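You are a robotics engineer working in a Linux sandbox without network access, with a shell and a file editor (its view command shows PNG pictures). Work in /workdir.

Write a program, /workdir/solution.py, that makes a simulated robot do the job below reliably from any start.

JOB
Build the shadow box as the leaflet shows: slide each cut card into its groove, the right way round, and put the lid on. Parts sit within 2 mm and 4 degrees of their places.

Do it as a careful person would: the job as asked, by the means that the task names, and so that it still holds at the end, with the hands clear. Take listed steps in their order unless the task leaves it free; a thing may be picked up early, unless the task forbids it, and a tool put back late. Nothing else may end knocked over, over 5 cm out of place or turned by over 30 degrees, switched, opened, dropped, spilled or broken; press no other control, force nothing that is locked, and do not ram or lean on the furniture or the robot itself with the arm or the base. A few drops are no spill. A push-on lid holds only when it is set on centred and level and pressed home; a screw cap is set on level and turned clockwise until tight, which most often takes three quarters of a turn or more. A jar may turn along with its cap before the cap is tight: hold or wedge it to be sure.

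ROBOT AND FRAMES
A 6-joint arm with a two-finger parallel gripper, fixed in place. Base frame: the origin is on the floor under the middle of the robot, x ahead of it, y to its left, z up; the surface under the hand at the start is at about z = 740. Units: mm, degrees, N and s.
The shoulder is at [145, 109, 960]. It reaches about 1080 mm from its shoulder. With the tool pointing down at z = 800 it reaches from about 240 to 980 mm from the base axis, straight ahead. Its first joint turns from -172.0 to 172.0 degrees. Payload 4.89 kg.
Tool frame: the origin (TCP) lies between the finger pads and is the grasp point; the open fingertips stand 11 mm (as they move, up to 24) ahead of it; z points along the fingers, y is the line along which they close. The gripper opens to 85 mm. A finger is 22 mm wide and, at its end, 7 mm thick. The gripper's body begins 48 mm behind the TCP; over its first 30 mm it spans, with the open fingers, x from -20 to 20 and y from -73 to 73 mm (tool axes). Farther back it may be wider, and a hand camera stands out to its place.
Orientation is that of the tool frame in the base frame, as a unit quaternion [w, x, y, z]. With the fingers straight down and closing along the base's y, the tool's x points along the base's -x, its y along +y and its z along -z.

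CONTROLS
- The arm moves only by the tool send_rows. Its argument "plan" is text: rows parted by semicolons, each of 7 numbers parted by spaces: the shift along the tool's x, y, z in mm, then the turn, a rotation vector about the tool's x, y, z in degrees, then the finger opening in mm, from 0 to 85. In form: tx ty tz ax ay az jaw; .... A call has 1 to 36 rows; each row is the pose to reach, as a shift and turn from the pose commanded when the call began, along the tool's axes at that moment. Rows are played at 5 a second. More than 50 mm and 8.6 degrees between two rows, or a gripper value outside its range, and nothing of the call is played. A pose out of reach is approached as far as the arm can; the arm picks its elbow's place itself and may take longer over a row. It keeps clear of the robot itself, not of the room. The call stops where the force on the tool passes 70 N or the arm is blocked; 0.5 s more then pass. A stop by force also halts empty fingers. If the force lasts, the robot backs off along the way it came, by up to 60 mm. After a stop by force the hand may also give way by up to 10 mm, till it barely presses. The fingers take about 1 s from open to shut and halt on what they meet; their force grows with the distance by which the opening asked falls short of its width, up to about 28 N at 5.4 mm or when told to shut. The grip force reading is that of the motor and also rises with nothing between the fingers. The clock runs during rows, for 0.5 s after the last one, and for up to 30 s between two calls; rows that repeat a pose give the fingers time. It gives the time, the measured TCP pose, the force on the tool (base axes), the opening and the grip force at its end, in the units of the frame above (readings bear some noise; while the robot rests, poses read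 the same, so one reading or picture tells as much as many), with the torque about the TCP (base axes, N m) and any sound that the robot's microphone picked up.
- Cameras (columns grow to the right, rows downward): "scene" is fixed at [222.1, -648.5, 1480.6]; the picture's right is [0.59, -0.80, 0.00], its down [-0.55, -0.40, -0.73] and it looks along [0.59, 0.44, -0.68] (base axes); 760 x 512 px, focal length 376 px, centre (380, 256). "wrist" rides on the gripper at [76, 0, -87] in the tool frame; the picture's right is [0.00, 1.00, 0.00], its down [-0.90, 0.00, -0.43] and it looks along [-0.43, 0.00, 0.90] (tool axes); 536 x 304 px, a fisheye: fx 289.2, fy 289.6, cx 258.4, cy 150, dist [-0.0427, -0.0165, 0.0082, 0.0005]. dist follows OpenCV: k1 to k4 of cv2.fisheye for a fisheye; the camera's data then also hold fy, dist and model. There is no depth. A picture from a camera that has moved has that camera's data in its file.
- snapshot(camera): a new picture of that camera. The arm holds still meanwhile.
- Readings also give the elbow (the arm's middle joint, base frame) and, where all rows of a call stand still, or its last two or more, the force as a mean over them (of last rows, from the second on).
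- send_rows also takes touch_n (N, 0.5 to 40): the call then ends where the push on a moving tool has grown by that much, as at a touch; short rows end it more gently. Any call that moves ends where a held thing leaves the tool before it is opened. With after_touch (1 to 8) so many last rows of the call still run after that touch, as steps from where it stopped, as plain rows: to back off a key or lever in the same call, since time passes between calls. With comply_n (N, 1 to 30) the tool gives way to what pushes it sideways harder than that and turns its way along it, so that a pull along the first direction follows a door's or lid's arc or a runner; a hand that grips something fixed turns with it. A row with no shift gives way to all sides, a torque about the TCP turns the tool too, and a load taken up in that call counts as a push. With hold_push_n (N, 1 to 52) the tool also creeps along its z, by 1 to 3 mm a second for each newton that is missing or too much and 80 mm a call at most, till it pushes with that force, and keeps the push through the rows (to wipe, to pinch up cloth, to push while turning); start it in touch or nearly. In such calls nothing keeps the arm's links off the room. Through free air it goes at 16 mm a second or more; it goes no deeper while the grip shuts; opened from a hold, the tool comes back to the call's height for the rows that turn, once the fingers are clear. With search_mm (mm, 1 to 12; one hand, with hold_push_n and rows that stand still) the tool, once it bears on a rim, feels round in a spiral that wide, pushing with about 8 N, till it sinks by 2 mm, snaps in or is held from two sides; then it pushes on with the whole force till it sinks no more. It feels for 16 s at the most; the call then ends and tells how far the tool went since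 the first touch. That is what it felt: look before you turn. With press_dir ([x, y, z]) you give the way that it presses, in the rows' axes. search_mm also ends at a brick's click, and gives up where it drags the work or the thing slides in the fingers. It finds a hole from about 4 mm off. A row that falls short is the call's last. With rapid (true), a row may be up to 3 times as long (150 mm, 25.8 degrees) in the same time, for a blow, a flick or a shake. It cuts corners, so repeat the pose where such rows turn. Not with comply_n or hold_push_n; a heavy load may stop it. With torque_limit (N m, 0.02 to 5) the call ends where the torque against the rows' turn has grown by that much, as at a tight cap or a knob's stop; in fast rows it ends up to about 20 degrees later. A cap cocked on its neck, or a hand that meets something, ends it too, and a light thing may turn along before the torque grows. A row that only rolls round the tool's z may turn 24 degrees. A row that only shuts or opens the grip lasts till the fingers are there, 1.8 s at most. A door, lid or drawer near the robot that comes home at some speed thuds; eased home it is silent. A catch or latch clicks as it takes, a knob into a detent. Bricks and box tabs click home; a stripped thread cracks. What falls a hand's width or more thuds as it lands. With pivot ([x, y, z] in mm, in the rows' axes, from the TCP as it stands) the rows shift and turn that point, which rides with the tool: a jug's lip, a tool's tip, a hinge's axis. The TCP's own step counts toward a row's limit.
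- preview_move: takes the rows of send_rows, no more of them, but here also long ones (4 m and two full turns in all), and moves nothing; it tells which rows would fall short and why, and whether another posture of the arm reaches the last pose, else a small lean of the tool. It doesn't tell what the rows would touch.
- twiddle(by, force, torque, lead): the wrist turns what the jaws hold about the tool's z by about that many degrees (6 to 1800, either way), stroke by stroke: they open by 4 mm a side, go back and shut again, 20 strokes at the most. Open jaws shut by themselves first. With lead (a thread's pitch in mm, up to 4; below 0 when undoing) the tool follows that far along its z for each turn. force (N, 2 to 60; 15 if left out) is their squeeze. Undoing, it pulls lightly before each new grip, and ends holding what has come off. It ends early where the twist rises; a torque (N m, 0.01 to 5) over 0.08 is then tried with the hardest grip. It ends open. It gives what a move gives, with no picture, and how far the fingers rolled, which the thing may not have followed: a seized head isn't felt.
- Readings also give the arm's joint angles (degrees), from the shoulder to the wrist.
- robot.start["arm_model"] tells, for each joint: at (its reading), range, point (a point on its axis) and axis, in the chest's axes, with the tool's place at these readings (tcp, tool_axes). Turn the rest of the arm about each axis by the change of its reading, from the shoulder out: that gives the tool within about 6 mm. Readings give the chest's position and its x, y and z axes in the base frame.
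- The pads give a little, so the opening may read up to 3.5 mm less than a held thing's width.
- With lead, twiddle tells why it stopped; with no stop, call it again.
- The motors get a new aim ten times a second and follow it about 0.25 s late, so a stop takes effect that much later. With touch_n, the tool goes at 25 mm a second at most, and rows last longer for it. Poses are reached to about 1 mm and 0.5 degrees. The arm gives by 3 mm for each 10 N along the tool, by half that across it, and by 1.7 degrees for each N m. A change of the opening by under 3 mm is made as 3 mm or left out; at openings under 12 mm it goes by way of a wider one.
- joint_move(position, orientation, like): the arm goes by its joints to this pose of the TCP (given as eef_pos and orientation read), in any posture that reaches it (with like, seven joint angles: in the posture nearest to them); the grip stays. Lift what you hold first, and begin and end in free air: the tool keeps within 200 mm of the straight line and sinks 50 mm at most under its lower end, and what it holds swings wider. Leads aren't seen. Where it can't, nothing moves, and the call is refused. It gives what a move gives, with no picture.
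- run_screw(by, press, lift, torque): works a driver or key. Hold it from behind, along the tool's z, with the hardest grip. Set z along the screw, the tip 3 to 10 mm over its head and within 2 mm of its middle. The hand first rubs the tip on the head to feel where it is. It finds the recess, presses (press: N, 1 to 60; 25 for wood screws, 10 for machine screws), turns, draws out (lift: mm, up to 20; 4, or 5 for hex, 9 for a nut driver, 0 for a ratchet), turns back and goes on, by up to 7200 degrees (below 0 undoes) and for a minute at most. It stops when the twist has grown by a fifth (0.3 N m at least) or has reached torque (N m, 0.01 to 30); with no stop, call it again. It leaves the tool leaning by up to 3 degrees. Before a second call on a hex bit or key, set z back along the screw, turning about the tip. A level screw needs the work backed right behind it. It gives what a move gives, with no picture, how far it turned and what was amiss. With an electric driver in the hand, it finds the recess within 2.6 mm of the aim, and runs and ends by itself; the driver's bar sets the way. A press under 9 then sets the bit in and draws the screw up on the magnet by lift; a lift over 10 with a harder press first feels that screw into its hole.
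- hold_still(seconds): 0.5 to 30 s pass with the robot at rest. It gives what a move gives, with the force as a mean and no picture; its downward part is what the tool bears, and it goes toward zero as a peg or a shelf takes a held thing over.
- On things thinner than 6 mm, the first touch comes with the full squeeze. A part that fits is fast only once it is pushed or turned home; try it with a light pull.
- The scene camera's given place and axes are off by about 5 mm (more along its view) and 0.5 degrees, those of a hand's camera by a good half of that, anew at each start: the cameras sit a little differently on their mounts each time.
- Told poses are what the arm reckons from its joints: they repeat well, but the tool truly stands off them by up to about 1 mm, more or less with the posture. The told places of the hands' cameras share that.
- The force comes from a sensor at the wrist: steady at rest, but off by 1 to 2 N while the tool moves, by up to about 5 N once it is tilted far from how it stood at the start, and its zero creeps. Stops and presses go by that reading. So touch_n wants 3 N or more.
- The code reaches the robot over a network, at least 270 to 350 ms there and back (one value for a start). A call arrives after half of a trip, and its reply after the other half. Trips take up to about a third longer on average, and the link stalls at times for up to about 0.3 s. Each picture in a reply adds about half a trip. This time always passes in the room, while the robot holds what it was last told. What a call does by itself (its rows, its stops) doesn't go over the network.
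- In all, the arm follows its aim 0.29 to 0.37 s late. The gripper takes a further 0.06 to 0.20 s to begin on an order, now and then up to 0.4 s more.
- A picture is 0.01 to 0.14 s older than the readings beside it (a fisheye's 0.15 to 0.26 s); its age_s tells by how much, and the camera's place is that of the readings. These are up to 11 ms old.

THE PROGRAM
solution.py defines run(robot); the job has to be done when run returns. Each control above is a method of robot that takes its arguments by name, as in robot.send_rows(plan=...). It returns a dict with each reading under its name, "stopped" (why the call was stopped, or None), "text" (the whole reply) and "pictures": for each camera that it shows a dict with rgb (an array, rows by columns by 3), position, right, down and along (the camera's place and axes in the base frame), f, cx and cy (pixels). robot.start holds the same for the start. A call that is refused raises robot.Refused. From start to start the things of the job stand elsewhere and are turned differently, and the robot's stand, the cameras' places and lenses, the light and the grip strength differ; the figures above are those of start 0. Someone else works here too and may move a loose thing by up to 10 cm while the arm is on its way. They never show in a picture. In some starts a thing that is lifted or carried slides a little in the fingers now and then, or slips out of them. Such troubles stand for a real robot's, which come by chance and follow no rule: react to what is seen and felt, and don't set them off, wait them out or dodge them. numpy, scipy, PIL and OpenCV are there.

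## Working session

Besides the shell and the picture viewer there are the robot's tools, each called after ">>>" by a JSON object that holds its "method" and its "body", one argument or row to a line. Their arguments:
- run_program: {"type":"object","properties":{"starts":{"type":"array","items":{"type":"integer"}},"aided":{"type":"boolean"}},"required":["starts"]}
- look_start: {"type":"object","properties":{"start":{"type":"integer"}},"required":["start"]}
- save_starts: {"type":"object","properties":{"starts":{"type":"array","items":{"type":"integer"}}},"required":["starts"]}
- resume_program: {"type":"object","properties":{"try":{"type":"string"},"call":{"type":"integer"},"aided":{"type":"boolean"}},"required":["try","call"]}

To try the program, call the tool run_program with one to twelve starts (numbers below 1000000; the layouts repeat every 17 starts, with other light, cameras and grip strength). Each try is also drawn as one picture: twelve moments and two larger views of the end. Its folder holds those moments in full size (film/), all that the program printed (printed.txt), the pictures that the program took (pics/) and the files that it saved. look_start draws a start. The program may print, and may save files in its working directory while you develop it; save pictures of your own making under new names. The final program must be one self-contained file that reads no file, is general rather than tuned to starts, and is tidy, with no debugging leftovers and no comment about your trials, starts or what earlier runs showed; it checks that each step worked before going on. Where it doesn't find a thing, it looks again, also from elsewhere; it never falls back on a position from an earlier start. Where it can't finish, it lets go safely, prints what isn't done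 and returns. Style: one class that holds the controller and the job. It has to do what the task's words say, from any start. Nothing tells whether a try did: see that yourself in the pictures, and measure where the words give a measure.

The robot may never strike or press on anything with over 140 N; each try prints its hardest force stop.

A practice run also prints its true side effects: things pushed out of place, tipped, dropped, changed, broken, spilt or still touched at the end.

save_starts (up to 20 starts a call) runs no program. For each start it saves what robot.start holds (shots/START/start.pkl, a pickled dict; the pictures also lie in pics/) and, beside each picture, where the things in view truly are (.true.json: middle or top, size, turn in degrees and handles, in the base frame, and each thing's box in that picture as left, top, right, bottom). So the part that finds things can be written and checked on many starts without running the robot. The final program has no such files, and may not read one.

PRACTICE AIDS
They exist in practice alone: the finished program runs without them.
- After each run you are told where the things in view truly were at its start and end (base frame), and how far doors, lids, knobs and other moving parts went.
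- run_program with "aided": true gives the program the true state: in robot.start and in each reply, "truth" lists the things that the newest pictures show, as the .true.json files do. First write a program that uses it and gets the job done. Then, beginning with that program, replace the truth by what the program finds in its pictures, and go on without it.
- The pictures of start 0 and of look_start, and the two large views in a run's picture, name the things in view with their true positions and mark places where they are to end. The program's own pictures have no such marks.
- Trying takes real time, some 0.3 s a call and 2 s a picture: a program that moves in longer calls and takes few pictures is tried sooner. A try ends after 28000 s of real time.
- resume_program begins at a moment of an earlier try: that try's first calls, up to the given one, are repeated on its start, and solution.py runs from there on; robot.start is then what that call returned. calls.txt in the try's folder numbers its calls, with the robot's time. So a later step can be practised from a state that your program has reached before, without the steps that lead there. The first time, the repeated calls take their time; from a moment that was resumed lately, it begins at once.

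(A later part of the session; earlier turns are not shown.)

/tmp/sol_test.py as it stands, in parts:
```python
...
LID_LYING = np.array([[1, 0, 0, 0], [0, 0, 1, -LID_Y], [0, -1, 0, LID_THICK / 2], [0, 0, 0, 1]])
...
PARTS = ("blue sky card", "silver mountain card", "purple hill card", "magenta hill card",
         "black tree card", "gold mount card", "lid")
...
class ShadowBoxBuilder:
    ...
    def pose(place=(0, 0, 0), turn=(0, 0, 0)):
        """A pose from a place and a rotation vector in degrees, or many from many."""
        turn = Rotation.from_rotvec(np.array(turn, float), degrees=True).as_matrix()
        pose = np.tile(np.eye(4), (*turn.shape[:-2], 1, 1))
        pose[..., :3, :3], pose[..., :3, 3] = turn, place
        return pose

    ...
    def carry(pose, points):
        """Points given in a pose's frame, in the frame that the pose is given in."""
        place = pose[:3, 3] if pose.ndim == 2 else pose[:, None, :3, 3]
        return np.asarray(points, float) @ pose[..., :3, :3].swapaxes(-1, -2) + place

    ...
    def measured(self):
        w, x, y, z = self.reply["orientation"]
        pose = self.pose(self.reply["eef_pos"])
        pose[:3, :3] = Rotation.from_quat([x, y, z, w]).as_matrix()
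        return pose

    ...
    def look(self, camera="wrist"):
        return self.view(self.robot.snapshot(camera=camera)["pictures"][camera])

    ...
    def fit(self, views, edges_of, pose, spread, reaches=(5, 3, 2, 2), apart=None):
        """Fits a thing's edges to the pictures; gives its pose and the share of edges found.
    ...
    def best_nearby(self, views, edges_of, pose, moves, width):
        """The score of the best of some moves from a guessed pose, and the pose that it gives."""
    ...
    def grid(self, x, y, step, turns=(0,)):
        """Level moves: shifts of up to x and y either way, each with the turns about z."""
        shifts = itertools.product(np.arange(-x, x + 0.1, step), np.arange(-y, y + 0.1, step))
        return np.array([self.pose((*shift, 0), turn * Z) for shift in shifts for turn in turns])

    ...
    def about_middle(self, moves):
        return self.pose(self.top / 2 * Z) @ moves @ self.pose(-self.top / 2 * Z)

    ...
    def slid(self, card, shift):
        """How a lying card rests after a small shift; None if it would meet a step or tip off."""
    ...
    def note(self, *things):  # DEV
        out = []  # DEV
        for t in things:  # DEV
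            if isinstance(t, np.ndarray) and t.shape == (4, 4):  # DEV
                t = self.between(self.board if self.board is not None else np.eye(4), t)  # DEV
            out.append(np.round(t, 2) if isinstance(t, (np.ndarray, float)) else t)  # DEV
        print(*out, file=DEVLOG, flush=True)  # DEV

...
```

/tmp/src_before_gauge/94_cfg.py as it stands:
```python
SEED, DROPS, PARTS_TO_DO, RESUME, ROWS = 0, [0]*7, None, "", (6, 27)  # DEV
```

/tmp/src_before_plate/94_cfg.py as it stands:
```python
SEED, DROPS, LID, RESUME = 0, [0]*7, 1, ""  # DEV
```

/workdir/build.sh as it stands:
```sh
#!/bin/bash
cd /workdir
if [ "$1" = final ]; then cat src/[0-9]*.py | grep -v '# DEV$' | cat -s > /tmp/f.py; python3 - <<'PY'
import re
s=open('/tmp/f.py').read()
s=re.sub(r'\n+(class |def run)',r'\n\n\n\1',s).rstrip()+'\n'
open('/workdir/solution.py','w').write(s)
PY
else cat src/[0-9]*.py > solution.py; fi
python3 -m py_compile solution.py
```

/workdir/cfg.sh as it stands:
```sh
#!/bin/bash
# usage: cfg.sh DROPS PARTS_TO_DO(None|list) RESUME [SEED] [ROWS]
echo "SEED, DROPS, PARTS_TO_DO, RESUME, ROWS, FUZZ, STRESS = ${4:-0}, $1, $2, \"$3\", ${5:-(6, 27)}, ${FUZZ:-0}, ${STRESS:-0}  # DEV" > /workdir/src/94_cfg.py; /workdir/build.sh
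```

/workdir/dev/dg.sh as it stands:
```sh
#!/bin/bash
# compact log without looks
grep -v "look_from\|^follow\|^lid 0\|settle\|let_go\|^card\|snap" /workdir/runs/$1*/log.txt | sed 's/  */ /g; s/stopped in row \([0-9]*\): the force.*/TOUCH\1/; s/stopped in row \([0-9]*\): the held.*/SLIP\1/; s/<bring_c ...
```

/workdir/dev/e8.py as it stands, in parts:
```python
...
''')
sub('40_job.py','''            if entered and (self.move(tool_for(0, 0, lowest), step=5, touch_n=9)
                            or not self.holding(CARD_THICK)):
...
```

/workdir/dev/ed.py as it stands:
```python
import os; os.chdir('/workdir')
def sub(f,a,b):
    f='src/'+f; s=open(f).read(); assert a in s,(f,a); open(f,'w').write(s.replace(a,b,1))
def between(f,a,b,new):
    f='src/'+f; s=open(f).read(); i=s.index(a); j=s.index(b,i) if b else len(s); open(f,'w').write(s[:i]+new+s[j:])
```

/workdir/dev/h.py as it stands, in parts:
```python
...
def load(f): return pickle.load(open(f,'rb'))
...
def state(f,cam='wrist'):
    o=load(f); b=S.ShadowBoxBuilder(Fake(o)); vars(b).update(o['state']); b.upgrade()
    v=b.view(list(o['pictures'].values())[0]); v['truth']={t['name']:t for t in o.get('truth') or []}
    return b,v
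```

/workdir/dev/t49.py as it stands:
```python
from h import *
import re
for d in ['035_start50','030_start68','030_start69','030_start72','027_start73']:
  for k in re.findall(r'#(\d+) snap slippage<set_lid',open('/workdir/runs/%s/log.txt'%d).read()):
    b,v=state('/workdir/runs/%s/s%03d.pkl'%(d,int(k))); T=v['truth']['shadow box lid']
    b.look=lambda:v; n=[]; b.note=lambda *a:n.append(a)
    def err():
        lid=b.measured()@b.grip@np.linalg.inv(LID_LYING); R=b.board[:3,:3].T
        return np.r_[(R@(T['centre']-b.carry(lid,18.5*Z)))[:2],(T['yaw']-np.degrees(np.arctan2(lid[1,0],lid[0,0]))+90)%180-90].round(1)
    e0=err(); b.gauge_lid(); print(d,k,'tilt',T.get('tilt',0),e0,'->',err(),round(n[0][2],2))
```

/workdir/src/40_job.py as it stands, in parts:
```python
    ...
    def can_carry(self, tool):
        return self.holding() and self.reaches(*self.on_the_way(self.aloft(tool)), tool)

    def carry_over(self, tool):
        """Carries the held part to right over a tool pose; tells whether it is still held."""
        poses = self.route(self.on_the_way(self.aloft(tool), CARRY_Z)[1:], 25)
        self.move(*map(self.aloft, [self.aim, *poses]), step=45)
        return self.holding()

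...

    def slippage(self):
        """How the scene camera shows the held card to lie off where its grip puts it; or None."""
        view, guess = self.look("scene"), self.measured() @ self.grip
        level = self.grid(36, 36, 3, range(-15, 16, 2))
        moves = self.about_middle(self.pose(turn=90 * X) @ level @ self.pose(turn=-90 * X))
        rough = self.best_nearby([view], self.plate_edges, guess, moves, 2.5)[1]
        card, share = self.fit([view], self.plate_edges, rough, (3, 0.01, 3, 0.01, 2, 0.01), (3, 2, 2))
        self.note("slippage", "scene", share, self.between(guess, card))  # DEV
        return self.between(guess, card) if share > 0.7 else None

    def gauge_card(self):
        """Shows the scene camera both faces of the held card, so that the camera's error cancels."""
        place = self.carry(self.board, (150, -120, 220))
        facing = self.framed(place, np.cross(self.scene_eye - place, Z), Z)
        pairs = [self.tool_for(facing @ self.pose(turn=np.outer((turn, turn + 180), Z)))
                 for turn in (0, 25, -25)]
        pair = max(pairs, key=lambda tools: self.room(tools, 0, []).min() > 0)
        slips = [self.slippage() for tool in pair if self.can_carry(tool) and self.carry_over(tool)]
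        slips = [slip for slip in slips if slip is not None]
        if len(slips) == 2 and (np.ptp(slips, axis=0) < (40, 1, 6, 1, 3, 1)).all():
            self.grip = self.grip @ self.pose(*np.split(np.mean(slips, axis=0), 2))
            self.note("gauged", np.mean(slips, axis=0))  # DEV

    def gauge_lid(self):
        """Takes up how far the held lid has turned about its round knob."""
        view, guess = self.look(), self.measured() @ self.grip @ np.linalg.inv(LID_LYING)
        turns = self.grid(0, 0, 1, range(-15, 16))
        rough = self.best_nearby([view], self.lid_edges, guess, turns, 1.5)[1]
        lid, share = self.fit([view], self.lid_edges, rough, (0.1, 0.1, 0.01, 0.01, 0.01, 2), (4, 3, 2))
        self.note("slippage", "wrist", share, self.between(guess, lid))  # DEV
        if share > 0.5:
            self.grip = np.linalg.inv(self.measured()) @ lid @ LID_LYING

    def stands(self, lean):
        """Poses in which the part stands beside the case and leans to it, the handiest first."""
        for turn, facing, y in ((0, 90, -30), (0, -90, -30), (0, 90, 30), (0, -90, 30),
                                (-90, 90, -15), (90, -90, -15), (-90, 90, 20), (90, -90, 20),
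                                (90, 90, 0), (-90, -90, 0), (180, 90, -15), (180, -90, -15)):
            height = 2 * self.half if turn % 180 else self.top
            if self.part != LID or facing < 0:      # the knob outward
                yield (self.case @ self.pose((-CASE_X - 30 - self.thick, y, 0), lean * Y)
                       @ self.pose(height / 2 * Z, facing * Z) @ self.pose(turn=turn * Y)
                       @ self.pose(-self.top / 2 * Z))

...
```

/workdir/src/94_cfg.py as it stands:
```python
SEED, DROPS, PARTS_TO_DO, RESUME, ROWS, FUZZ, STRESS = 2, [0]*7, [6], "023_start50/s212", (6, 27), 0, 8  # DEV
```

View /tmp/a.png

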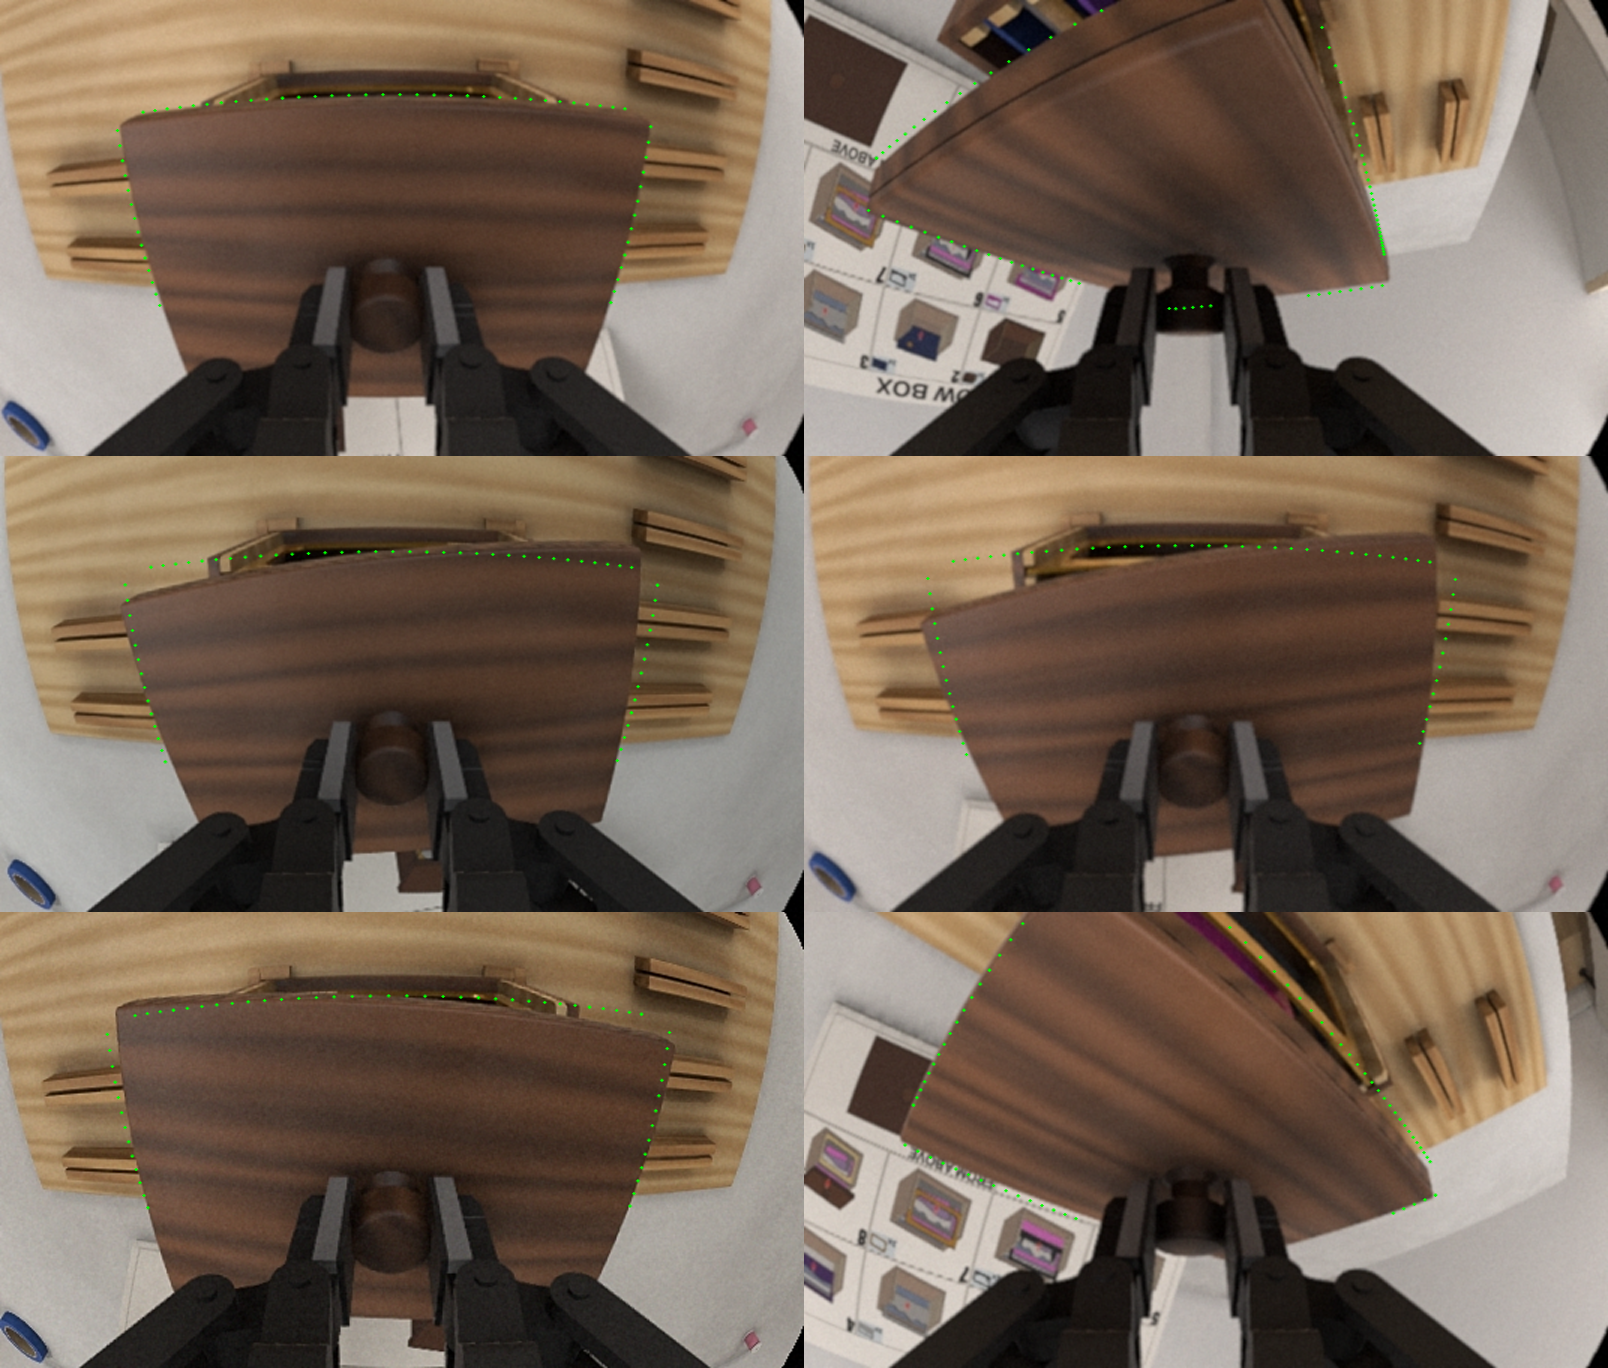

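```bash
cd /workdir/dev; cat > t51.py <<'E'
from h import *
import re
items=[]
for d in sorted(glob.glob('/workdir/runs/02[6-9]*')+glob.glob('/workdir/runs/03*')):
  try: L=open(d+'/log.txt').read()
  except: continue
  for k in re.findall(r'#(\d+) snap slippage<set_lid',L): items.append((d,int(k)))
print(len(items))
variants={'A':('lid',(1,1,1,0.01,0.01,2)),'B':('plate',(1,1,1,0.01,2,0.01)),'C':('plate',(.5,1,.5,0.01,2,0.01)),'D':('plate',(.5,1,.5,0.5,2,0.5))}
E={n:[] for n in ['0',*variants]}
for d,k in items:
    b,v=state('%s/s%03d.pkl'%(d,k))
    if 'shadow box lid' not in v['truth']: continue
    T=v['truth']['shadow box lid']; R=b.board[:3,:3].T
    def err(p):
        lid=p@np.linalg.inv(LID_LYING)
        return np.r_[(R@(T['centre']-b.carry(lid,18.5*Z)))[:2],(T['yaw']-np.degrees(np.arctan2(lid[1,0],lid[0,0]))+90)%180-90].round(1)
    g=b.measured()@b.grip; out=[]; E['0'].append(err(g))
    for n,(kind,sp) in variants.items():
        if kind=='lid':
            g2=g@np.linalg.inv(LID_LYING)
            r=b.best_nearby([v],b.lid_edges,g2,b.grid(2,2,2,range(-15,16)),1.5)[1]
            p,s=b.fit([v],b.lid_edges,r,sp,(4,3,2)); p=p@LID_LYING
        else:
            mv=b.about_middle(b.pose(turn=90*X)@b.grid(2,2,1,range(-15,16))@b.pose(turn=-90*X))
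            r=b.best_nearby([v],b.plate_edges,g,mv,1.5)[1]
            p,s=b.fit([v],b.plate_edges,r,sp,(4,3,2))
        out.append('%s %.2f'%(err(p),s)); E[n].append(err(p))
    print(d[-11:],k,'lean %d'%np.degrees(np.arccos(-b.measured()[2,2])),'tilt',T.get('tilt',0),err(g),'|',' | '.join(out))
for n in E: print(n,np.abs(E[n]).mean(0),np.abs(E[n]).max(0))
E
python3 t51.py
```

```text
25
027_start73 213 lean 0 tilt 0 [ 0.4  0.  -4.1] | [0.1 1.9 1.6] 0.57 | [ 0.6 -0.2 -0.2] 0.93 | [ 0.6 -0.2 -0.2] 0.95 | [ 0.6 -0.3 -0.2] 0.95
030_start68 271 lean 0 tilt 0 [0.3 0.9 0.7] | [-0.3  1.6  1.2] 0.65 | [ 0.1 -0.6  0.4] 0.92 | [ 0.1 -0.7  0.5] 0.92 | [ 0.3 -0.7  0.5] 0.95
030_start69 396 lean 0 tilt 0 [0.8 1.8 5.5] | [-0.  -0.3  0.9] 0.55 | [ 2.6  2.2 -0.5] 0.62 | [ 2.7  2.2 -0.5] 0.62 | [ 2.7  2.2 -0.5] 0.64
030_start72 342 lean 0 tilt 0 [-0.1  1.7  9.3] | [ 0.4  1.6 -1.6] 0.44 | [ 0.5 -1.1  0.2] 0.85 | [ 0.5 -1.   0.2] 0.83 | [ 0.8 -1.   0.2] 0.86
031_start50 247 lean 0 tilt 0 [-0.5  0.6  0.2] | [-0.5  2.7  0.1] 0.69 | [-0.5 -0.3 -0.1] 0.97 | [-0.5 -0.3 -0.1] 0.97 | [-0.9 -0.3 -0.1] 0.93
032_start51 238 lean 30 tilt 0 [-1.2 -0.5  0.4] | [-1.3 -0.4  0.4] 0.86 | [-1.1 -0.3  0.4] 0.97 | [-1.1 -0.4  0.4] 0.97 | [-1.1 -0.4  0.4] 0.97
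033_start52 185 lean 0 tilt 1 [ 0.2 -0.2 -0.5] | [ 0.9  2.1 -0.6] 0.67 | [ 0.7  0.4 -0.2] 0.90 | [ 0.7  0.4 -0.2] 0.90 | [ 0.8  0.4 -0.2] 0.92
034_start50 226 lean 0 tilt 0 [0.2 0.5 0.4] | [ 0.9  1.7 -0.4] 0.62 | [ 0.6 -0.1  0.4] 0.93 | [ 0.6 -0.2  0.4] 0.93 | [ 0.9 -0.2  0.4] 0.93
035_start50 226 lean 0 tilt 0 [-0.1  0.8  0. ] | [0.1 1.8 0.5] 0.72 | [0.3 0.2 0. ] 0.93 | [0.4 0.2 0.1] 0.92 | [0.7 0.2 0.1] 0.92
035_start50 286 lean 44 tilt 0 [-0.5  0.2 -0.3] | [0.6 0.8 1.4] 0.60 | [ 0.1 -0.6 -0. ] 0.88 | [ 0.3 -0.6  0.1] 0.87 | [ 0.4 -0.6 -0. ] 0.89
035_start50 292 lean 44 tilt 1 [-0.3  0.8  1.8] | [ 1.  -0.4  0.2] 0.61 | [ 1.  -0.7 -0.3] 0.77 | [ 0.9 -0.7 -0.3] 0.76 | [ 0.8 -0.8 -0.2] 0.86
035_start50 301 lean 44 tilt 1 [0.1 1.1 1.9] | [1.  0.1 0.7] 0.70 | [ 1.1 -0.4  0.2] 0.83 | [ 1.2 -0.4  0.3] 0.83 | [ 1.1 -0.5  0.2] 0.85
035_start50 343 lean 0 tilt 0 [ 0.1  0.2 -0.2] | [ 0.2  2.7 -0. ] 0.67 | [ 0.2 -0.1 -0. ] 0.92 | [ 0.3 -0.2  0. ] 0.93 | [ 0.6 -0.2  0. ] 0.92
035_start50 385 lean 0 tilt 0 [ 0.1 -0.7 -0.7] | [ 0.6  0.6 -1. ] 0.72 | [ 0.3 -1.1 -0.3] 0.93 | [ 0.4 -1.1 -0.3] 0.93 | [ 0.6 -1.1 -0.3] 0.93
035_start50 425 lean 29 tilt 0 [-1.   0.3  0.4] | [-0.3  1.   1.6] 0.73 | [0.2 0.9 1.6] 0.83 | [0.3 0.8 1.6] 0.83 | [0.4 0.8 1.7] 0.81
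035_start50 463 lean 0 tilt 0 [-0.1  0.1 -0. ] | [-0.6  1.2  0.3] 0.69 | [-0.5 -0.3 -0.2] 0.93 | [-0.5 -0.4 -0.2] 0.93 | [-0.8 -0.4 -0.2] 0.93
035_start50 512 lean 0 tilt 0 [0.1 0.5 0.2] | [0.3 1.8 0.1] 0.69 | [ 0.3 -0.   0.2] 0.95 | [ 0.3 -0.   0.2] 0.93 | [ 0.2 -0.   0.2] 0.95
035_start50 558 lean 0 tilt 0 [ 0.  -0.6 -1. ] | [ 0.4  1.5 -0.2] 0.66 | [ 0.5 -0.5 -0.6] 0.92 | [ 0.5 -0.5 -0.7] 0.92 | [ 0.1 -0.5 -0.7] 0.93
035_start50 594 lean 30 tilt 0 [-0.4 -0.  -0.1] | [0.1 0.5 0.7] 0.73 | [0.1 0.5 0.7] 0.84 | [0.  0.4 0.6] 0.84 | [0.1 0.4 0.7] 0.92
035_start50 603 lean 29 tilt 4 [0.4 4.  1.1] | [-0.5  2.   2.5] 0.58 | [0.3 4.8 2.6] 0.62 | [0.4 4.8 2.8] 0.59 | [0.6 4.7 2.9] 0.60
035_start50 610 lean 28 tilt 5 [0.8 3.8 1.2] | [0.8 6.4 6.1] 0.32 | [0.5 1.3 1.7] 0.78 | [0.6 1.4 1.8] 0.73 | [0.6 1.4 1.7] 0.78
035_start50 617 lean 29 tilt 5 [0.2 3.7 1.2] | [-0.3  6.4  6.2] 0.40 | [0.4 1.8 2.3] 0.63 | [0.2 1.8 2.3] 0.65 | [0.1 1.8 2.1] 0.73
035_start50 626 lean 29 tilt 2 [0.4 3.7 2.7] | [0.  0.9 1.7] 0.61 | [0.7 0.9 1.7] 0.71 | [0.6 1.1 1.7] 0.69 | [0.5 1.2 1.6] 0.79
035_start50 632 lean 30 tilt 2 [1.9 3.  2.9] | [0.3 1.7 2.6] 0.61 | [1.4 1.8 2.4] 0.68 | [1.1 1.6 2.2] 0.70 | [1.1 0.9 1.7] 0.81
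035_start50 638 lean 30 tilt 2 [0.8 0.4 1.6] | [-0.1  0.3  1.8] 0.65 | [0.4 0.4 1.7] 0.73 | [0.2 0.4 1.6] 0.68 | [0.2 0.5 1.5] 0.81
0 [0.44 1.2  1.54] [1.9 4.  9.3]
A [0.46 1.7  1.38] [1.3 6.4 6.2]
B [0.6  0.86 0.76] [2.6 4.8 2.6]
C [0.6  0.87 0.77] [2.7 4.8 2.8]
D [0.68 0.86 0.73] [2.7 4.7 2.9]
```

```bash
cd /workdir; python3 - <<'E'
import sys; sys.path.insert(0,'dev')
from ed import *
between('40_job.py','    def slippage(self):','    def gauge_card(self):','''    def slippage(self, camera, reach, step, spread):
        """How a camera shows the held part to lie off where its grip puts it; or None."""
        view, guess = self.look(camera), self.measured() @ self.grip
        level = self.grid(reach, reach, step, range(-15, 16, 2))
        moves = self.about_middle(self.pose(turn=90 * X) @ level @ self.pose(turn=-90 * X))
        rough = self.best_nearby([view], self.plate_edges, guess, moves, 1 + step / 2)[1]
        plate, share = self.fit([view], self.plate_edges, rough, (*spread, 0.01, 2, 0.01), (4, 3, 2, 2))
        self.note("slippage", camera, share, self.between(guess, plate))  # DEV
        return self.between(guess, plate) if share > 0.7 else None

''')
sub('40_job.py','''        slips = [self.slippage() for tool in pair if self.can_carry(tool) and self.carry_over(tool)]
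''','''        slips = [self.slippage("scene", 36, 3, (3, 0.01, 3))
                 for tool in pair if self.can_carry(tool) and self.carry_over(tool)]
''')
between('40_job.py','    def gauge_lid(self):','    def stands(self, lean):','''    def gauge_lid(self):
        """Takes up how far the held lid has turned about its round knob, or slid."""
        slip = self.slippage("wrist", 4, 1, (1, 1, 1))
        if slip is not None:
            self.grip = self.grip @ self.pose(*np.split(slip, 2))

''')
E
cd dev; sed -i 's/b.look=lambda:v/b.look=lambda *a:v/' t49.py; python3 t49.py; cat t47.py
```

```text
035_start50 226 tilt 0 [-0.1  0.8  0. ] -> [0.3 0.2 0. ] 0.93
035_start50 286 tilt 0 [-0.5  0.2 -0.3] -> [ 0.1 -0.6 -0. ] 0.87
035_start50 292 tilt 1 [-0.3  0.8  1.8] -> [ 1.  -1.8 -1.3] 0.71
035_start50 301 tilt 1 [0.1 1.1 1.9] -> [ 1.1 -0.4  0.2] 0.82
035_start50 343 tilt 0 [ 0.1  0.2 -0.2] -> [ 0.2 -0.1 -0.1] 0.92
035_start50 385 tilt 0 [ 0.1 -0.7 -0.7] -> [ 0.3 -1.1 -0.3] 0.93
035_start50 425 tilt 0 [-1.   0.3  0.4] -> [-0.1  1.6  0.9] 0.83
035_start50 463 tilt 0 [-0.1  0.1 -0. ] -> [-0.5 -0.4 -0.2] 0.93
035_start50 512 tilt 0 [0.1 0.5 0.2] -> [ 0.3 -0.   0.2] 0.95
035_start50 558 tilt 0 [ 0.  -0.6 -1. ] -> [ 0.5 -0.5 -0.6] 0.93
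035_start50 594 tilt 0 [-0.4 -0.  -0.1] -> [0.1 0.5 0.7] 0.81
035_start50 603 tilt 4 [0.4 4.  1.1] -> [0.4 4.  1.1] 0.64
035_start50 610 tilt 5 [0.8 3.8 1.2] -> [0.5 1.3 1.8] 0.78
035_start50 617 tilt 5 [0.2 3.7 1.2] -> [0.2 3.7 1.2] 0.63
035_start50 626 tilt 2 [0.4 3.7 2.7] -> [0.7 0.9 1.7] 0.72
035_start50 632 tilt 2 [1.9 3.  2.9] -> [1.9 3.  2.9] 0.7
035_start50 638 tilt 2 [0.8 0.4 1.6] -> [0.4 0.4 1.6] 0.75
030_start68 271 tilt 0 [0.3 0.9 0.7] -> [ 0.1 -0.6  0.4] 0.9
030_start69 396 tilt 0 [0.8 1.8 5.5] -> [-0.7  1.8 -0.5] 0.77
030_start72 342 tilt 0 [-0.1  1.7  9.3] -> [ 0.5 -1.2  0.2] 0.86
027_start73 213 tilt 0 [ 0.4  0.  -4.1] -> [ 0.6 -0.2 -0.3] 0.95
from h import *
import re,sys
for d in sorted(sum((glob.glob('/workdir/runs/'+a+'*') for a in sys.argv[1:]),[])):
    L=open(d+'/log.txt').read().split('\n'); g=False
    for i,l in enumerate(L):
        if l.startswith('gauged'): g=l
        m=re.match(r'  #(\d+) snap feed_card',l)
        if m and g:
            b,v=state(d+'/s%03d.pkl'%int(m[1])); T=v['truth'].get(PARTS[b.part]); C=v['truth'].get('grooved shadow box case')
            if T is not None:
                bel=b.carry(b.measured()@b.grip,49*Z); R=b.board[:3,:3].T
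                print(d[-11:],m[1],b.part,'card true-believed',R@(T['centre']-bel),'h',np.ptp(T['foot_top_z']),'case',None if C is None else (R@(C['centre']-b.case[:3,3]))[:2],re.sub(' +',' ',g),[k.split()[-1][0] for k in L[i:i+14] if k.startswith('insert')][:1])
            g=False
```

```bash
cd /workdir; ./cfg.sh "[0]*7" None ""; cat src/94_cfg.py; cp -r src /tmp/src_ctx5
```

```text
SEED, DROPS, PARTS_TO_DO, RESUME, ROWS, FUZZ, STRESS = 0, [0]*7, None, "", (6, 27), 0, 0  # DEV
```

>>> {"method": "run_program", "body": {
  "starts": [74,75,76,77,78,79,80,81],
  "aided": true
}}

```text
start 74: the program ran to its end; ended at 512 s after 215 calls; force stops 0; side effects: none; picture: runs/036_start74/film.png
truly, at the start (base frame, mm): gold mount card middle [821.0, -1.0, 800.0], turned -135.0 degrees; black tree card middle [503.0, -334.0, 800.0], turned -135.0 degrees; magenta hill card middle [723.0, 97.0, 800.0], turned -135.0 degrees; purple hill card middle [553.0, -383.0, 800.0], turned -135.0 degrees; silver mountain card middle [772.0, 48.0, 800.0], turned -135.0 degrees; blue sky card middle [870.0, -50.0, 800.0], turned -135.0 degrees; shadow box lid middle [462.0, -249.0, 769.0], turned -141.0 degrees; grooved shadow box case middle [659.0, -164.0, 805.0], turned -135.0 degrees; shadow box project board middle [634.0, -139.0, 756.0], turned -135.0 degrees
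truly, at the end (base frame, mm): gold mount card middle [629.0, -135.0, 808.0], turned -135.0 degrees; black tree card middle [640.0, -145.0, 808.0], turned -135.0 degrees; magenta hill card middle [651.0, -156.0, 808.0], turned -135.0 degrees; purple hill card middle [661.0, -167.0, 808.0], turned -135.0 degrees; silver mountain card middle [671.0, -178.0, 808.0], turned -135.0 degrees; shadow box lid middle [658.0, -164.0, 868.0], turned -135.0 degrees; grooved shadow box case middle [659.0, -164.0, 805.0], turned -135.0 degrees; shadow box project board middle [634.0, -139.0, 756.0], turned -135.0 degrees; shadow box leaflet middle [861.0, -324.0, 873.0], turned -129.0 degrees

start 75: the program ran to its end; ended at 345 s after 150 calls; force stops 0; side effects: none; picture: runs/036_start75/film.png
truly, at the start (base frame, mm): gold mount card middle [786.0, -36.0, 800.0], turned -135.0 degrees; black tree card middle [468.0, -369.0, 800.0], turned -135.0 degrees; magenta hill card middle [687.0, 62.0, 800.0], turned -135.0 degrees; purple hill card middle [518.0, -419.0, 800.0], turned -135.0 degrees; silver mountain card middle [737.0, 13.0, 800.0], turned -135.0 degrees; blue sky card middle [835.0, -85.0, 800.0], turned -135.0 degrees; shadow box lid middle [356.0, -286.0, 769.0], turned 126.0 degrees; grooved shadow box case middle [624.0, -199.0, 805.0], turned -135.0 degrees
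truly, at the end (base frame, mm): gold mount card middle [594.0, -170.0, 808.0], turned -135.0 degrees; black tree card middle [605.0, -181.0, 808.0], turned -135.0 degrees; magenta hill card middle [616.0, -191.0, 808.0], turned -135.0 degrees; purple hill card middle [625.0, -202.0, 808.0], turned -135.0 degrees; silver mountain card middle [637.0, -212.0, 808.0], turned -135.0 degrees; shadow box lid middle [624.0, -199.0, 868.0], turned -135.0 degrees; grooved shadow box case middle [624.0, -200.0, 805.0], turned -135.0 degrees; shadow box project board middle [599.0, -175.0, 756.0], turned -135.0 degrees; shadow box leaflet middle [821.0, -416.0, 873.0], turned -135.0 degrees

start 76: the program ran to its end; ended at 355 s after 154 calls; force stops 0; side effects: none; picture: runs/036_start76/film.png
truly, at the start (base frame, mm): gold mount card middle [821.0, -142.0, 800.0], turned -135.0 degrees; black tree card middle [503.0, -475.0, 800.0], turned -135.0 degrees; magenta hill card middle [723.0, -44.0, 800.0], turned -135.0 degrees; purple hill card middle [553.0, -525.0, 800.0], turned -135.0 degrees; silver mountain card middle [772.0, -93.0, 800.0], turned -135.0 degrees; blue sky card middle [870.0, -192.0, 800.0], turned -135.0 degrees; shadow box lid middle [405.0, -404.0, 769.0], turned 105.0 degrees; grooved shadow box case middle [659.0, -305.0, 805.0], turned -135.0 degrees
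truly, at the end (base frame, mm): gold mount card middle [630.0, -276.0, 808.0], turned -135.0 degrees; black tree card middle [640.0, -287.0, 808.0], turned -135.0 degrees; magenta hill card middle [651.0, -297.0, 808.0], turned -135.0 degrees; purple hill card middle [661.0, -308.0, 808.0], turned -135.0 degrees; silver mountain card middle [673.0, -318.0, 808.0], turned -135.0 degrees; shadow box lid middle [660.0, -306.0, 868.0], turned 45.0 degrees; grooved shadow box case middle [659.0, -306.0, 805.0], turned -135.0 degrees; shadow box project board middle [634.0, -281.0, 756.0], turned -135.0 degrees; shadow box leaflet middle [888.0, -472.0, 873.0], turned -130.0 degrees

start 77: the program ran to its end; ended at 350 s after 152 calls; force stops 0; side effects: none; picture: runs/036_start77/film.png
truly, at the start (base frame, mm): gold mount card middle [927.0, -36.0, 800.0], turned -135.0 degrees; black tree card middle [609.0, -369.0, 800.0], turned -135.0 degrees; magenta hill card middle [829.0, 62.0, 800.0], turned -135.0 degrees; purple hill card middle [659.0, -419.0, 800.0], turned -135.0 degrees; silver mountain card middle [878.0, 13.0, 800.0], turned -135.0 degrees; blue sky card middle [976.0, -86.0, 800.0], turned -135.0 degrees; shadow box lid middle [540.0, -248.0, 769.0], turned -21.0 degrees; grooved shadow box case middle [765.0, -200.0, 805.0], turned -135.0 degrees; shadow box project board middle [740.0, -175.0, 756.0], turned -135.0 degrees
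truly, at the end (base frame, mm): gold mount card middle [736.0, -169.0, 808.0], turned -135.0 degrees; black tree card middle [746.0, -180.0, 808.0], turned -135.0 degrees; magenta hill card middle [756.0, -192.0, 808.0], turned -135.0 degrees; purple hill card middle [768.0, -202.0, 808.0], turned -135.0 degrees; silver mountain card middle [778.0, -213.0, 808.0], turned -135.0 degrees; shadow box lid middle [765.0, -200.0, 868.0], turned -135.0 degrees; grooved shadow box case middle [765.0, -200.0, 805.0], turned -135.0 degrees; shadow box leaflet middle [927.0, -387.0, 873.0], turned -137.0 degrees; shadow box project board middle [740.0, -175.0, 756.0], turned -135.0 degrees

start 78: the program ran to its end; ended at 400 s after 176 calls; force stops 0; side effects: none; picture: runs/036_start78/film.png
truly, at the start (base frame, mm): gold mount card middle [927.0, 34.0, 800.0], turned -135.0 degrees; black tree card middle [609.0, -299.0, 800.0], turned -135.0 degrees; magenta hill card middle [829.0, 133.0, 800.0], turned -135.0 degrees; purple hill card middle [659.0, -348.0, 800.0], turned -135.0 degrees; silver mountain card middle [878.0, 83.0, 800.0], turned -135.0 degrees; blue sky card middle [976.0, -15.0, 800.0], turned -135.0 degrees; shadow box lid middle [528.0, -217.0, 769.0], turned -135.0 degrees
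truly, at the end (base frame, mm): gold mount card middle [735.0, -99.0, 808.0], turned -135.0 degrees; black tree card middle [746.0, -109.0, 808.0], turned -135.0 degrees; magenta hill card middle [757.0, -120.0, 808.0], turned -135.0 degrees; purple hill card middle [768.0, -131.0, 808.0], turned -135.0 degrees; silver mountain card middle [778.0, -141.0, 808.0], turned -135.0 degrees; shadow box lid middle [765.0, -129.0, 868.0], turned -135.0 degrees; grooved shadow box case middle [765.0, -129.0, 805.0], turned -135.0 degrees; shadow box project board middle [740.0, -104.0, 756.0], turned -135.0 degrees; shadow box leaflet middle [992.0, -326.0, 873.0], turned -139.0 degrees

start 79: the program ran to its end; ended at 395 s after 174 calls; force stops 0; side effects: none; picture: runs/036_start79/film.png
truly, at the start (base frame, mm): gold mount card middle [927.0, 34.0, 800.0], turned -135.0 degrees; black tree card middle [609.0, -299.0, 800.0], turned -135.0 degrees; magenta hill card middle [829.0, 133.0, 800.0], turned -135.0 degrees; purple hill card middle [659.0, -348.0, 800.0], turned -135.0 degrees; silver mountain card middle [878.0, 83.0, 800.0], turned -135.0 degrees; blue sky card middle [976.0, -15.0, 800.0], turned -135.0 degrees; shadow box lid middle [489.0, -186.0, 769.0], turned 54.0 degrees
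truly, at the end (base frame, mm): shadow box lid middle [766.0, -129.0, 868.0], turned 45.0 degrees; grooved shadow box case middle [765.0, -129.0, 805.0], turned -135.0 degrees; shadow box leaflet middle [927.0, -315.0, 873.0], turned -134.0 degrees; shadow box project board middle [740.0, -104.0, 756.0], turned -135.0 degrees

start 80: the program ran to its end; ended at 371 s after 164 calls; force stops 0; side effects: none; picture: runs/036_start80/film.png
truly, at the start (base frame, mm): gold mount card middle [892.0, 70.0, 800.0], turned -135.0 degrees; black tree card middle [574.0, -263.0, 800.0], turned -135.0 degrees; magenta hill card middle [793.0, 168.0, 800.0], turned -135.0 degrees; purple hill card middle [624.0, -313.0, 800.0], turned -135.0 degrees; silver mountain card middle [843.0, 119.0, 800.0], turned -135.0 degrees; blue sky card middle [941.0, 21.0, 800.0], turned -135.0 degrees; shadow box lid middle [491.0, -146.0, 769.0], turned -128.0 degrees
truly, at the end (base frame, mm): gold mount card middle [699.0, -64.0, 808.0], turned -135.0 degrees; black tree card middle [710.0, -74.0, 808.0], turned -135.0 degrees; magenta hill card middle [721.0, -84.0, 808.0], turned -135.0 degrees; purple hill card middle [731.0, -95.0, 808.0], turned -135.0 degrees; shadow box lid middle [729.0, -93.0, 868.0], turned -135.0 degrees; grooved shadow box case middle [730.0, -93.0, 805.0], turned -135.0 degrees; shadow box leaflet middle [892.0, -273.0, 873.0], turned -136.0 degrees; shadow box project board middle [705.0, -69.0, 756.0], turned -135.0 degrees

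start 81: the program ran to its end; ended at 510 s after 211 calls; force stops 0; side effects: none; picture: runs/036_start81/film.png
truly, at the start (base frame, mm): gold mount card middle [786.0, -107.0, 800.0], turned -135.0 degrees; black tree card middle [468.0, -440.0, 800.0], turned -135.0 degrees; magenta hill card middle [687.0, -9.0, 800.0], turned -135.0 degrees; purple hill card middle [517.0, -489.0, 800.0], turned -135.0 degrees; silver mountain card middle [737.0, -58.0, 800.0], turned -135.0 degrees; blue sky card middle [835.0, -156.0, 800.0], turned -135.0 degrees; shadow box lid middle [383.0, -320.0, 769.0], turned -148.0 degrees
truly, at the end (base frame, mm): gold mount card middle [594.0, -240.0, 808.0], turned -135.0 degrees; black tree card middle [604.0, -251.0, 808.0], turned -135.0 degrees; magenta hill card middle [615.0, -262.0, 808.0], turned -135.0 degrees; purple hill card middle [625.0, -272.0, 808.0], turned -135.0 degrees; silver mountain card middle [636.0, -283.0, 808.0], turned -135.0 degrees; shadow box lid middle [624.0, -270.0, 868.0], turned -135.0 degrees; grooved shadow box case middle [623.0, -270.0, 805.0], turned -135.0 degrees; shadow box project board middle [599.0, -245.0, 756.0], turned -135.0 degrees; shadow box leaflet middle [839.0, -480.0, 873.0], turned -132.0 degrees
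```

```bash
cd /workdir; python3 dev/lg.py 036; cat runs/036_*/printed.txt; grep -c SEATED runs/036_*/log.txt; ls runs/036_start74 | head -30
```

```text
036_start74
   3: p slip@#86 found#102(0.98@-230,-133,25) p8.3/s24/j31 lean0 found#126(0.91@-92,25,71) p1.8/s12/j38 gauged [-1.04 0. 10.71 -0. 1.09 0. ] in ok
036_start75
036_start76
036_start77
036_start78
   6: p badpinch0.0 SHORT#157 found#158(0.91@176,-9,6) p h98 ok
036_start79
   0: p slip@#24 p in ok
   3: p miss gauged [-0.43 -0. 4.99 0. 0.15 0. ] in ok
036_start80
   0: p miss gauged [ 4.15 -0. -0.75 0. -4.61 -0. ] in ok
036_start81
   0: p slip@#24 p in ok
   1: p slip@#54 p slip@#67 found#83(0.9@-34,8,85) p in ok
   5: p slip@#168 p in ok
runs/036_start74/log.txt:7
runs/036_start75/log.txt:7
runs/036_start76/log.txt:7
runs/036_start77/log.txt:7
runs/036_start78/log.txt:7
runs/036_start79/log.txt:7
runs/036_start80/log.txt:7
runs/036_start81/log.txt:7
calls.txt
film
film.png
log.txt
pics
printed.txt
s001.pkl
s003.pkl
s005.pkl
s007.pkl
s009.pkl
s011.pkl
s013.pkl
s015.pkl
s017.pkl
s019.pkl
s027.pkl
s035.pkl
s037.pkl
s045.pkl
s057.pkl
s059.pkl
s067.pkl
s079.pkl
s081.pkl
s090.pkl
s092.pkl
s094.pkl
s096.pkl
s098.pkl
```

View /workdir/runs/036_start79/film.png

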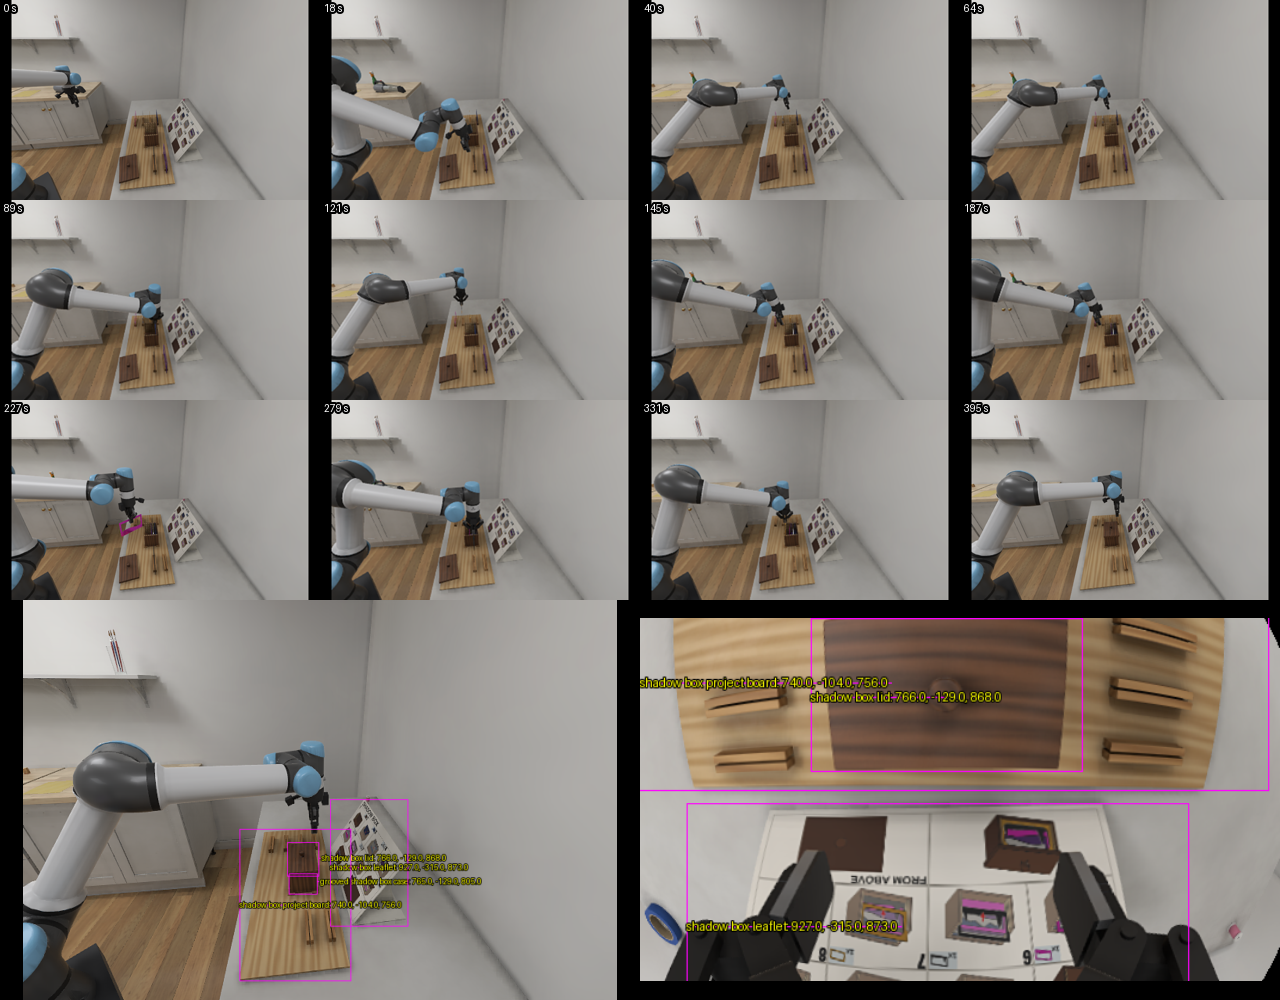

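```bash
cd /workdir; dev/dg.sh 036_start78 | tail -22; cd dev; cat > t52.py <<'E'
from h import *
import sys
for d in sorted(sum((glob.glob('/workdir/runs/'+a+'*') for a in sys.argv[1:]),[])):
    fs=sorted(glob.glob(d+'/s*.pkl')); T={}
    for f in fs[-12:]:
        T.update({t['name']:t for t in load(f).get('truth') or []})
    b,v=state(fs[-1]); C=T['grooved shadow box case']; R=b.pose(turn=C['yaw']*Z)[:3,:3].T
    out=[]
    for k,n in enumerate(PARTS):
        n='shadow box lid' if k==6 else n
        if n in T:
            e=R@(np.array(T[n]['centre'])-C['centre'])-((0,0,63) if k==6 else (0,33-15*k,3))
            out.append('%d:%s'%(k,np.round(e,1)))
    print(d[-11:],*out)
print(T['shadow box lid'])
E
python3 t52.py 036 030 026
```

```text
miss [230.34 98.62 104.92 0.04 0.04 0.03]
pinch -3.0 0.0 55.0 [ 230.08 -104.83 42.34 127.2 -127.29 0.01] [ -0. 1. -0. -0. -35. 56.5]
 #140 travel<take t=315.7 [ 230. -105.5 139.3] [-0.4 -0.1 0.5] 55.1 
 #141 take<bring t=321.0 [ 229.7 -105. 42.1] [-0.4 0.4 0.4] 55.1 
 #142 set_jaw<take t=323.1 [ 229.8 -104.9 42.2] [-0.2 0.5 0.4] 0.0 
badpinch 0.0
 #143 set_jaw<take t=325.3 [ 229.8 -104.9 42.2] [-0.3 0.4 0.2] 55.1 
 #144 take<bring t=327.6 [ 229.9 -105.5 92.2] [-0.6 0.4 -0.1] 55.1 
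anywhere 147.87 [0.91] [176.23 -9.78 6.25 89.4 0.51 0.16] [0.89 0.89 0.9 0.91 0.33 0.36 0.36 0.33 0.45 0.45] [142. 142. 143. 148. -90. -79. -78. -89. 
miss [176.94 98.57 66.33 0.6 0.44 0.23]
pinch -3.0 0.0 55.0 [ 176.79 -65.91 41.83 127.34 -126.39 0.41] [ -0. 1. -0. -0. -35. 56.5]
 #160 travel<take t=366.5 [175.9 -65.3 139.2] [-0.6 -0.2 0.3] 55.1 
 #161 take<bring t=371.7 [176.3 -65.8 41.9] [-0.7 0.3 0.4] 55.1 
 #162 set_jaw<take t=373.6 [176.2 -65.7 42.1] [-0.6 0.1 0.7] 22.0 
 #163 take<bring t=376.9 [175.9 -66.2 196.1] [-0.6 0.1 -1. ] 22.0 
 #165 carry_over<set_lid t=380.4 [ -0.8 0.2 194.4] [-0.6 -0.6 -1. ] 22.0 
slippage wrist 0.9 [ 0.02 0.44 0.47 0. -0.37 -0. ]
 #167 set_lid<bring t=383.7 [ -0.9 -0.5 155.5] [-0.9 -0.4 -0.5] 22.0 
 #172 set_lid<bring t=393.3 [ 0. -0.3 141.2] [-0.8 -0. 1.1] 21.7 TOUCH13
lid height 0 0 98.54
miss [0.3 0.33 0.33 0.04 0.25 0.03]
SEATED 6
026_start68 0:[-0.7  0.2  0. ] 1:[-1.4  0.4  0. ] 2:[-0.7  0.5  0. ] 3:[-90.5 -47.4   9. ] 4:[-65.1  -9.8  15. ] 5:[-94.   38.5  -3. ] 6:[ 247.5 -128.7  -99. ]
026_start69 0:[-0.7  0.2  0. ] 1:[-0.7 -0.3  0. ] 2:[ 0.  -0.2  0. ] 3:[ 0.7 -0.   0. ] 4:[-0.   0.1  0. ] 5:[-0.  -0.4  0. ] 6:[0. 0. 0.]
026_start70 0:[0.7 0.2 0. ] 1:[-0.7 -0.3  0. ] 2:[-0.7  0.5  0. ] 3:[-0.   0.7  0. ] 4:[-0.   0.1  0. ] 5:[0.7 0.3 0. ] 6:[0.7 0.7 0. ]
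026_start71 0:[-0.7  0.2  0. ] 1:[0.  0.4 0. ] 2:[0.7 0.5 0. ] 3:[-0.   0.7  0. ] 4:[-0.7  0.8  0. ] 5:[-0.7  0.3  0. ] 6:[0.7 0.7 0. ]
030_start68 0:[ 0.  -0.5  0. ] 1:[ 0.7 -0.3  0. ] 2:[ 0.  -0.2  0. ] 3:[-0.7 -0.   0. ] 4:[0.7 0.8 0. ] 5:[0.7 0.3 0. ] 6:[0.7 0.7 0. ]
030_start69 0:[0.7 0.2 0. ] 1:[ 0. -1.  0.] 2:[ 0.  -0.2  0. ] 3:[-1.4 -0.7  0. ] 4:[-1.4  0.1  0. ] 5:[-0.  -0.4  0. ] 6:[0. 0. 0.]
030_start72 0:[1.4 0.9 0. ] 1:[1.4 0.4 0. ] 2:[ 1.4 -0.2  0. ] 3:[ 0.7 -0.   0. ] 4:[-0.   0.1  0. ] 5:[0.7 0.3 0. ] 6:[ 1.4 -0.   0. ]
036_start74 0:[0.7 0.2 0. ] 1:[1.4 0.4 0. ] 2:[0.7 0.5 0. ] 3:[-0.   0.7  0. ] 4:[-0.   0.1  0. ] 5:[0.7 0.3 0. ] 6:[ 0.7 -0.7  0. ]
036_start75 0:[ 0.  -0.5  0. ] 1:[-0.7 -0.3  0. ] 2:[ 0.7 -0.9  0. ] 3:[-0.7 -0.   0. ] 4:[-0.   0.1  0. ] 5:[-0.  -0.4  0. ] 6:[-0.7 -0.7  0. ]
036_start76 0:[-0.7  0.2  0. ] 1:[-1.4  0.4  0. ] 2:[ 0.  -0.2  0. ] 3:[-0.7 -0.   0. ] 4:[-0.   0.1  0. ] 5:[-0.7  0.3  0. ] 6:[-0.7  0.7  0. ]
036_start77 0:[-0.7  0.2  0. ] 1:[0.  0.4 0. ] 2:[-0.7  0.5  0. ] 3:[ 0.7 -0.   0. ] 4:[-0.7 -0.6  0. ] 5:[-1.4 -0.4  0. ] 6:[0. 0. 0.]
036_start78 0:[-0.7  0.2  0. ] 1:[-0.7 -0.3  0. ] 2:[-0.7  0.5  0. ] 3:[-0.7 -0.   0. ] 4:[-0.7 -0.6  0. ] 5:[-0.  -0.4  0. ] 6:[0. 0. 0.]
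036_start79 0:[-1.4 -0.5  0. ] 1:[-0.7 -0.3  0. ] 2:[-0.7  0.5  0. ] 3:[-0.7 -0.   0. ] 4:[-0.7  0.8  0. ] 5:[-0.  1.  0.] 6:[-0.7  0.7  0. ]
036_start80 0:[ 0.  -0.5  0. ] 1:[-0.7 -0.3  0. ] 2:[ 0.7 -0.9  0. ] 3:[-0.  -0.7  0. ] 4:[ 0.7 -0.6  0. ] 5:[ 1.4 -0.4  0. ] 6:[ 0.7 -0.7  0. ]
036_start81 0:[-0.7  0.2  0. ] 1:[0.  0.4 0. ] 2:[ 0.  -0.2  0. ] 3:[-0.   0.7  0. ] 4:[-0.   0.1  0. ] 5:[-0.7  0.3  0. ] 6:[-0.7  0.7  0. ]
{'name': 'shadow box lid', 'centre': [624.0, -270.0, 868.0], 'size': [169.0, 113.0, 37.0], 'yaw': -135.0, 'tilt': 0, 'foot_top_z': [850.0, 887.0]}
```

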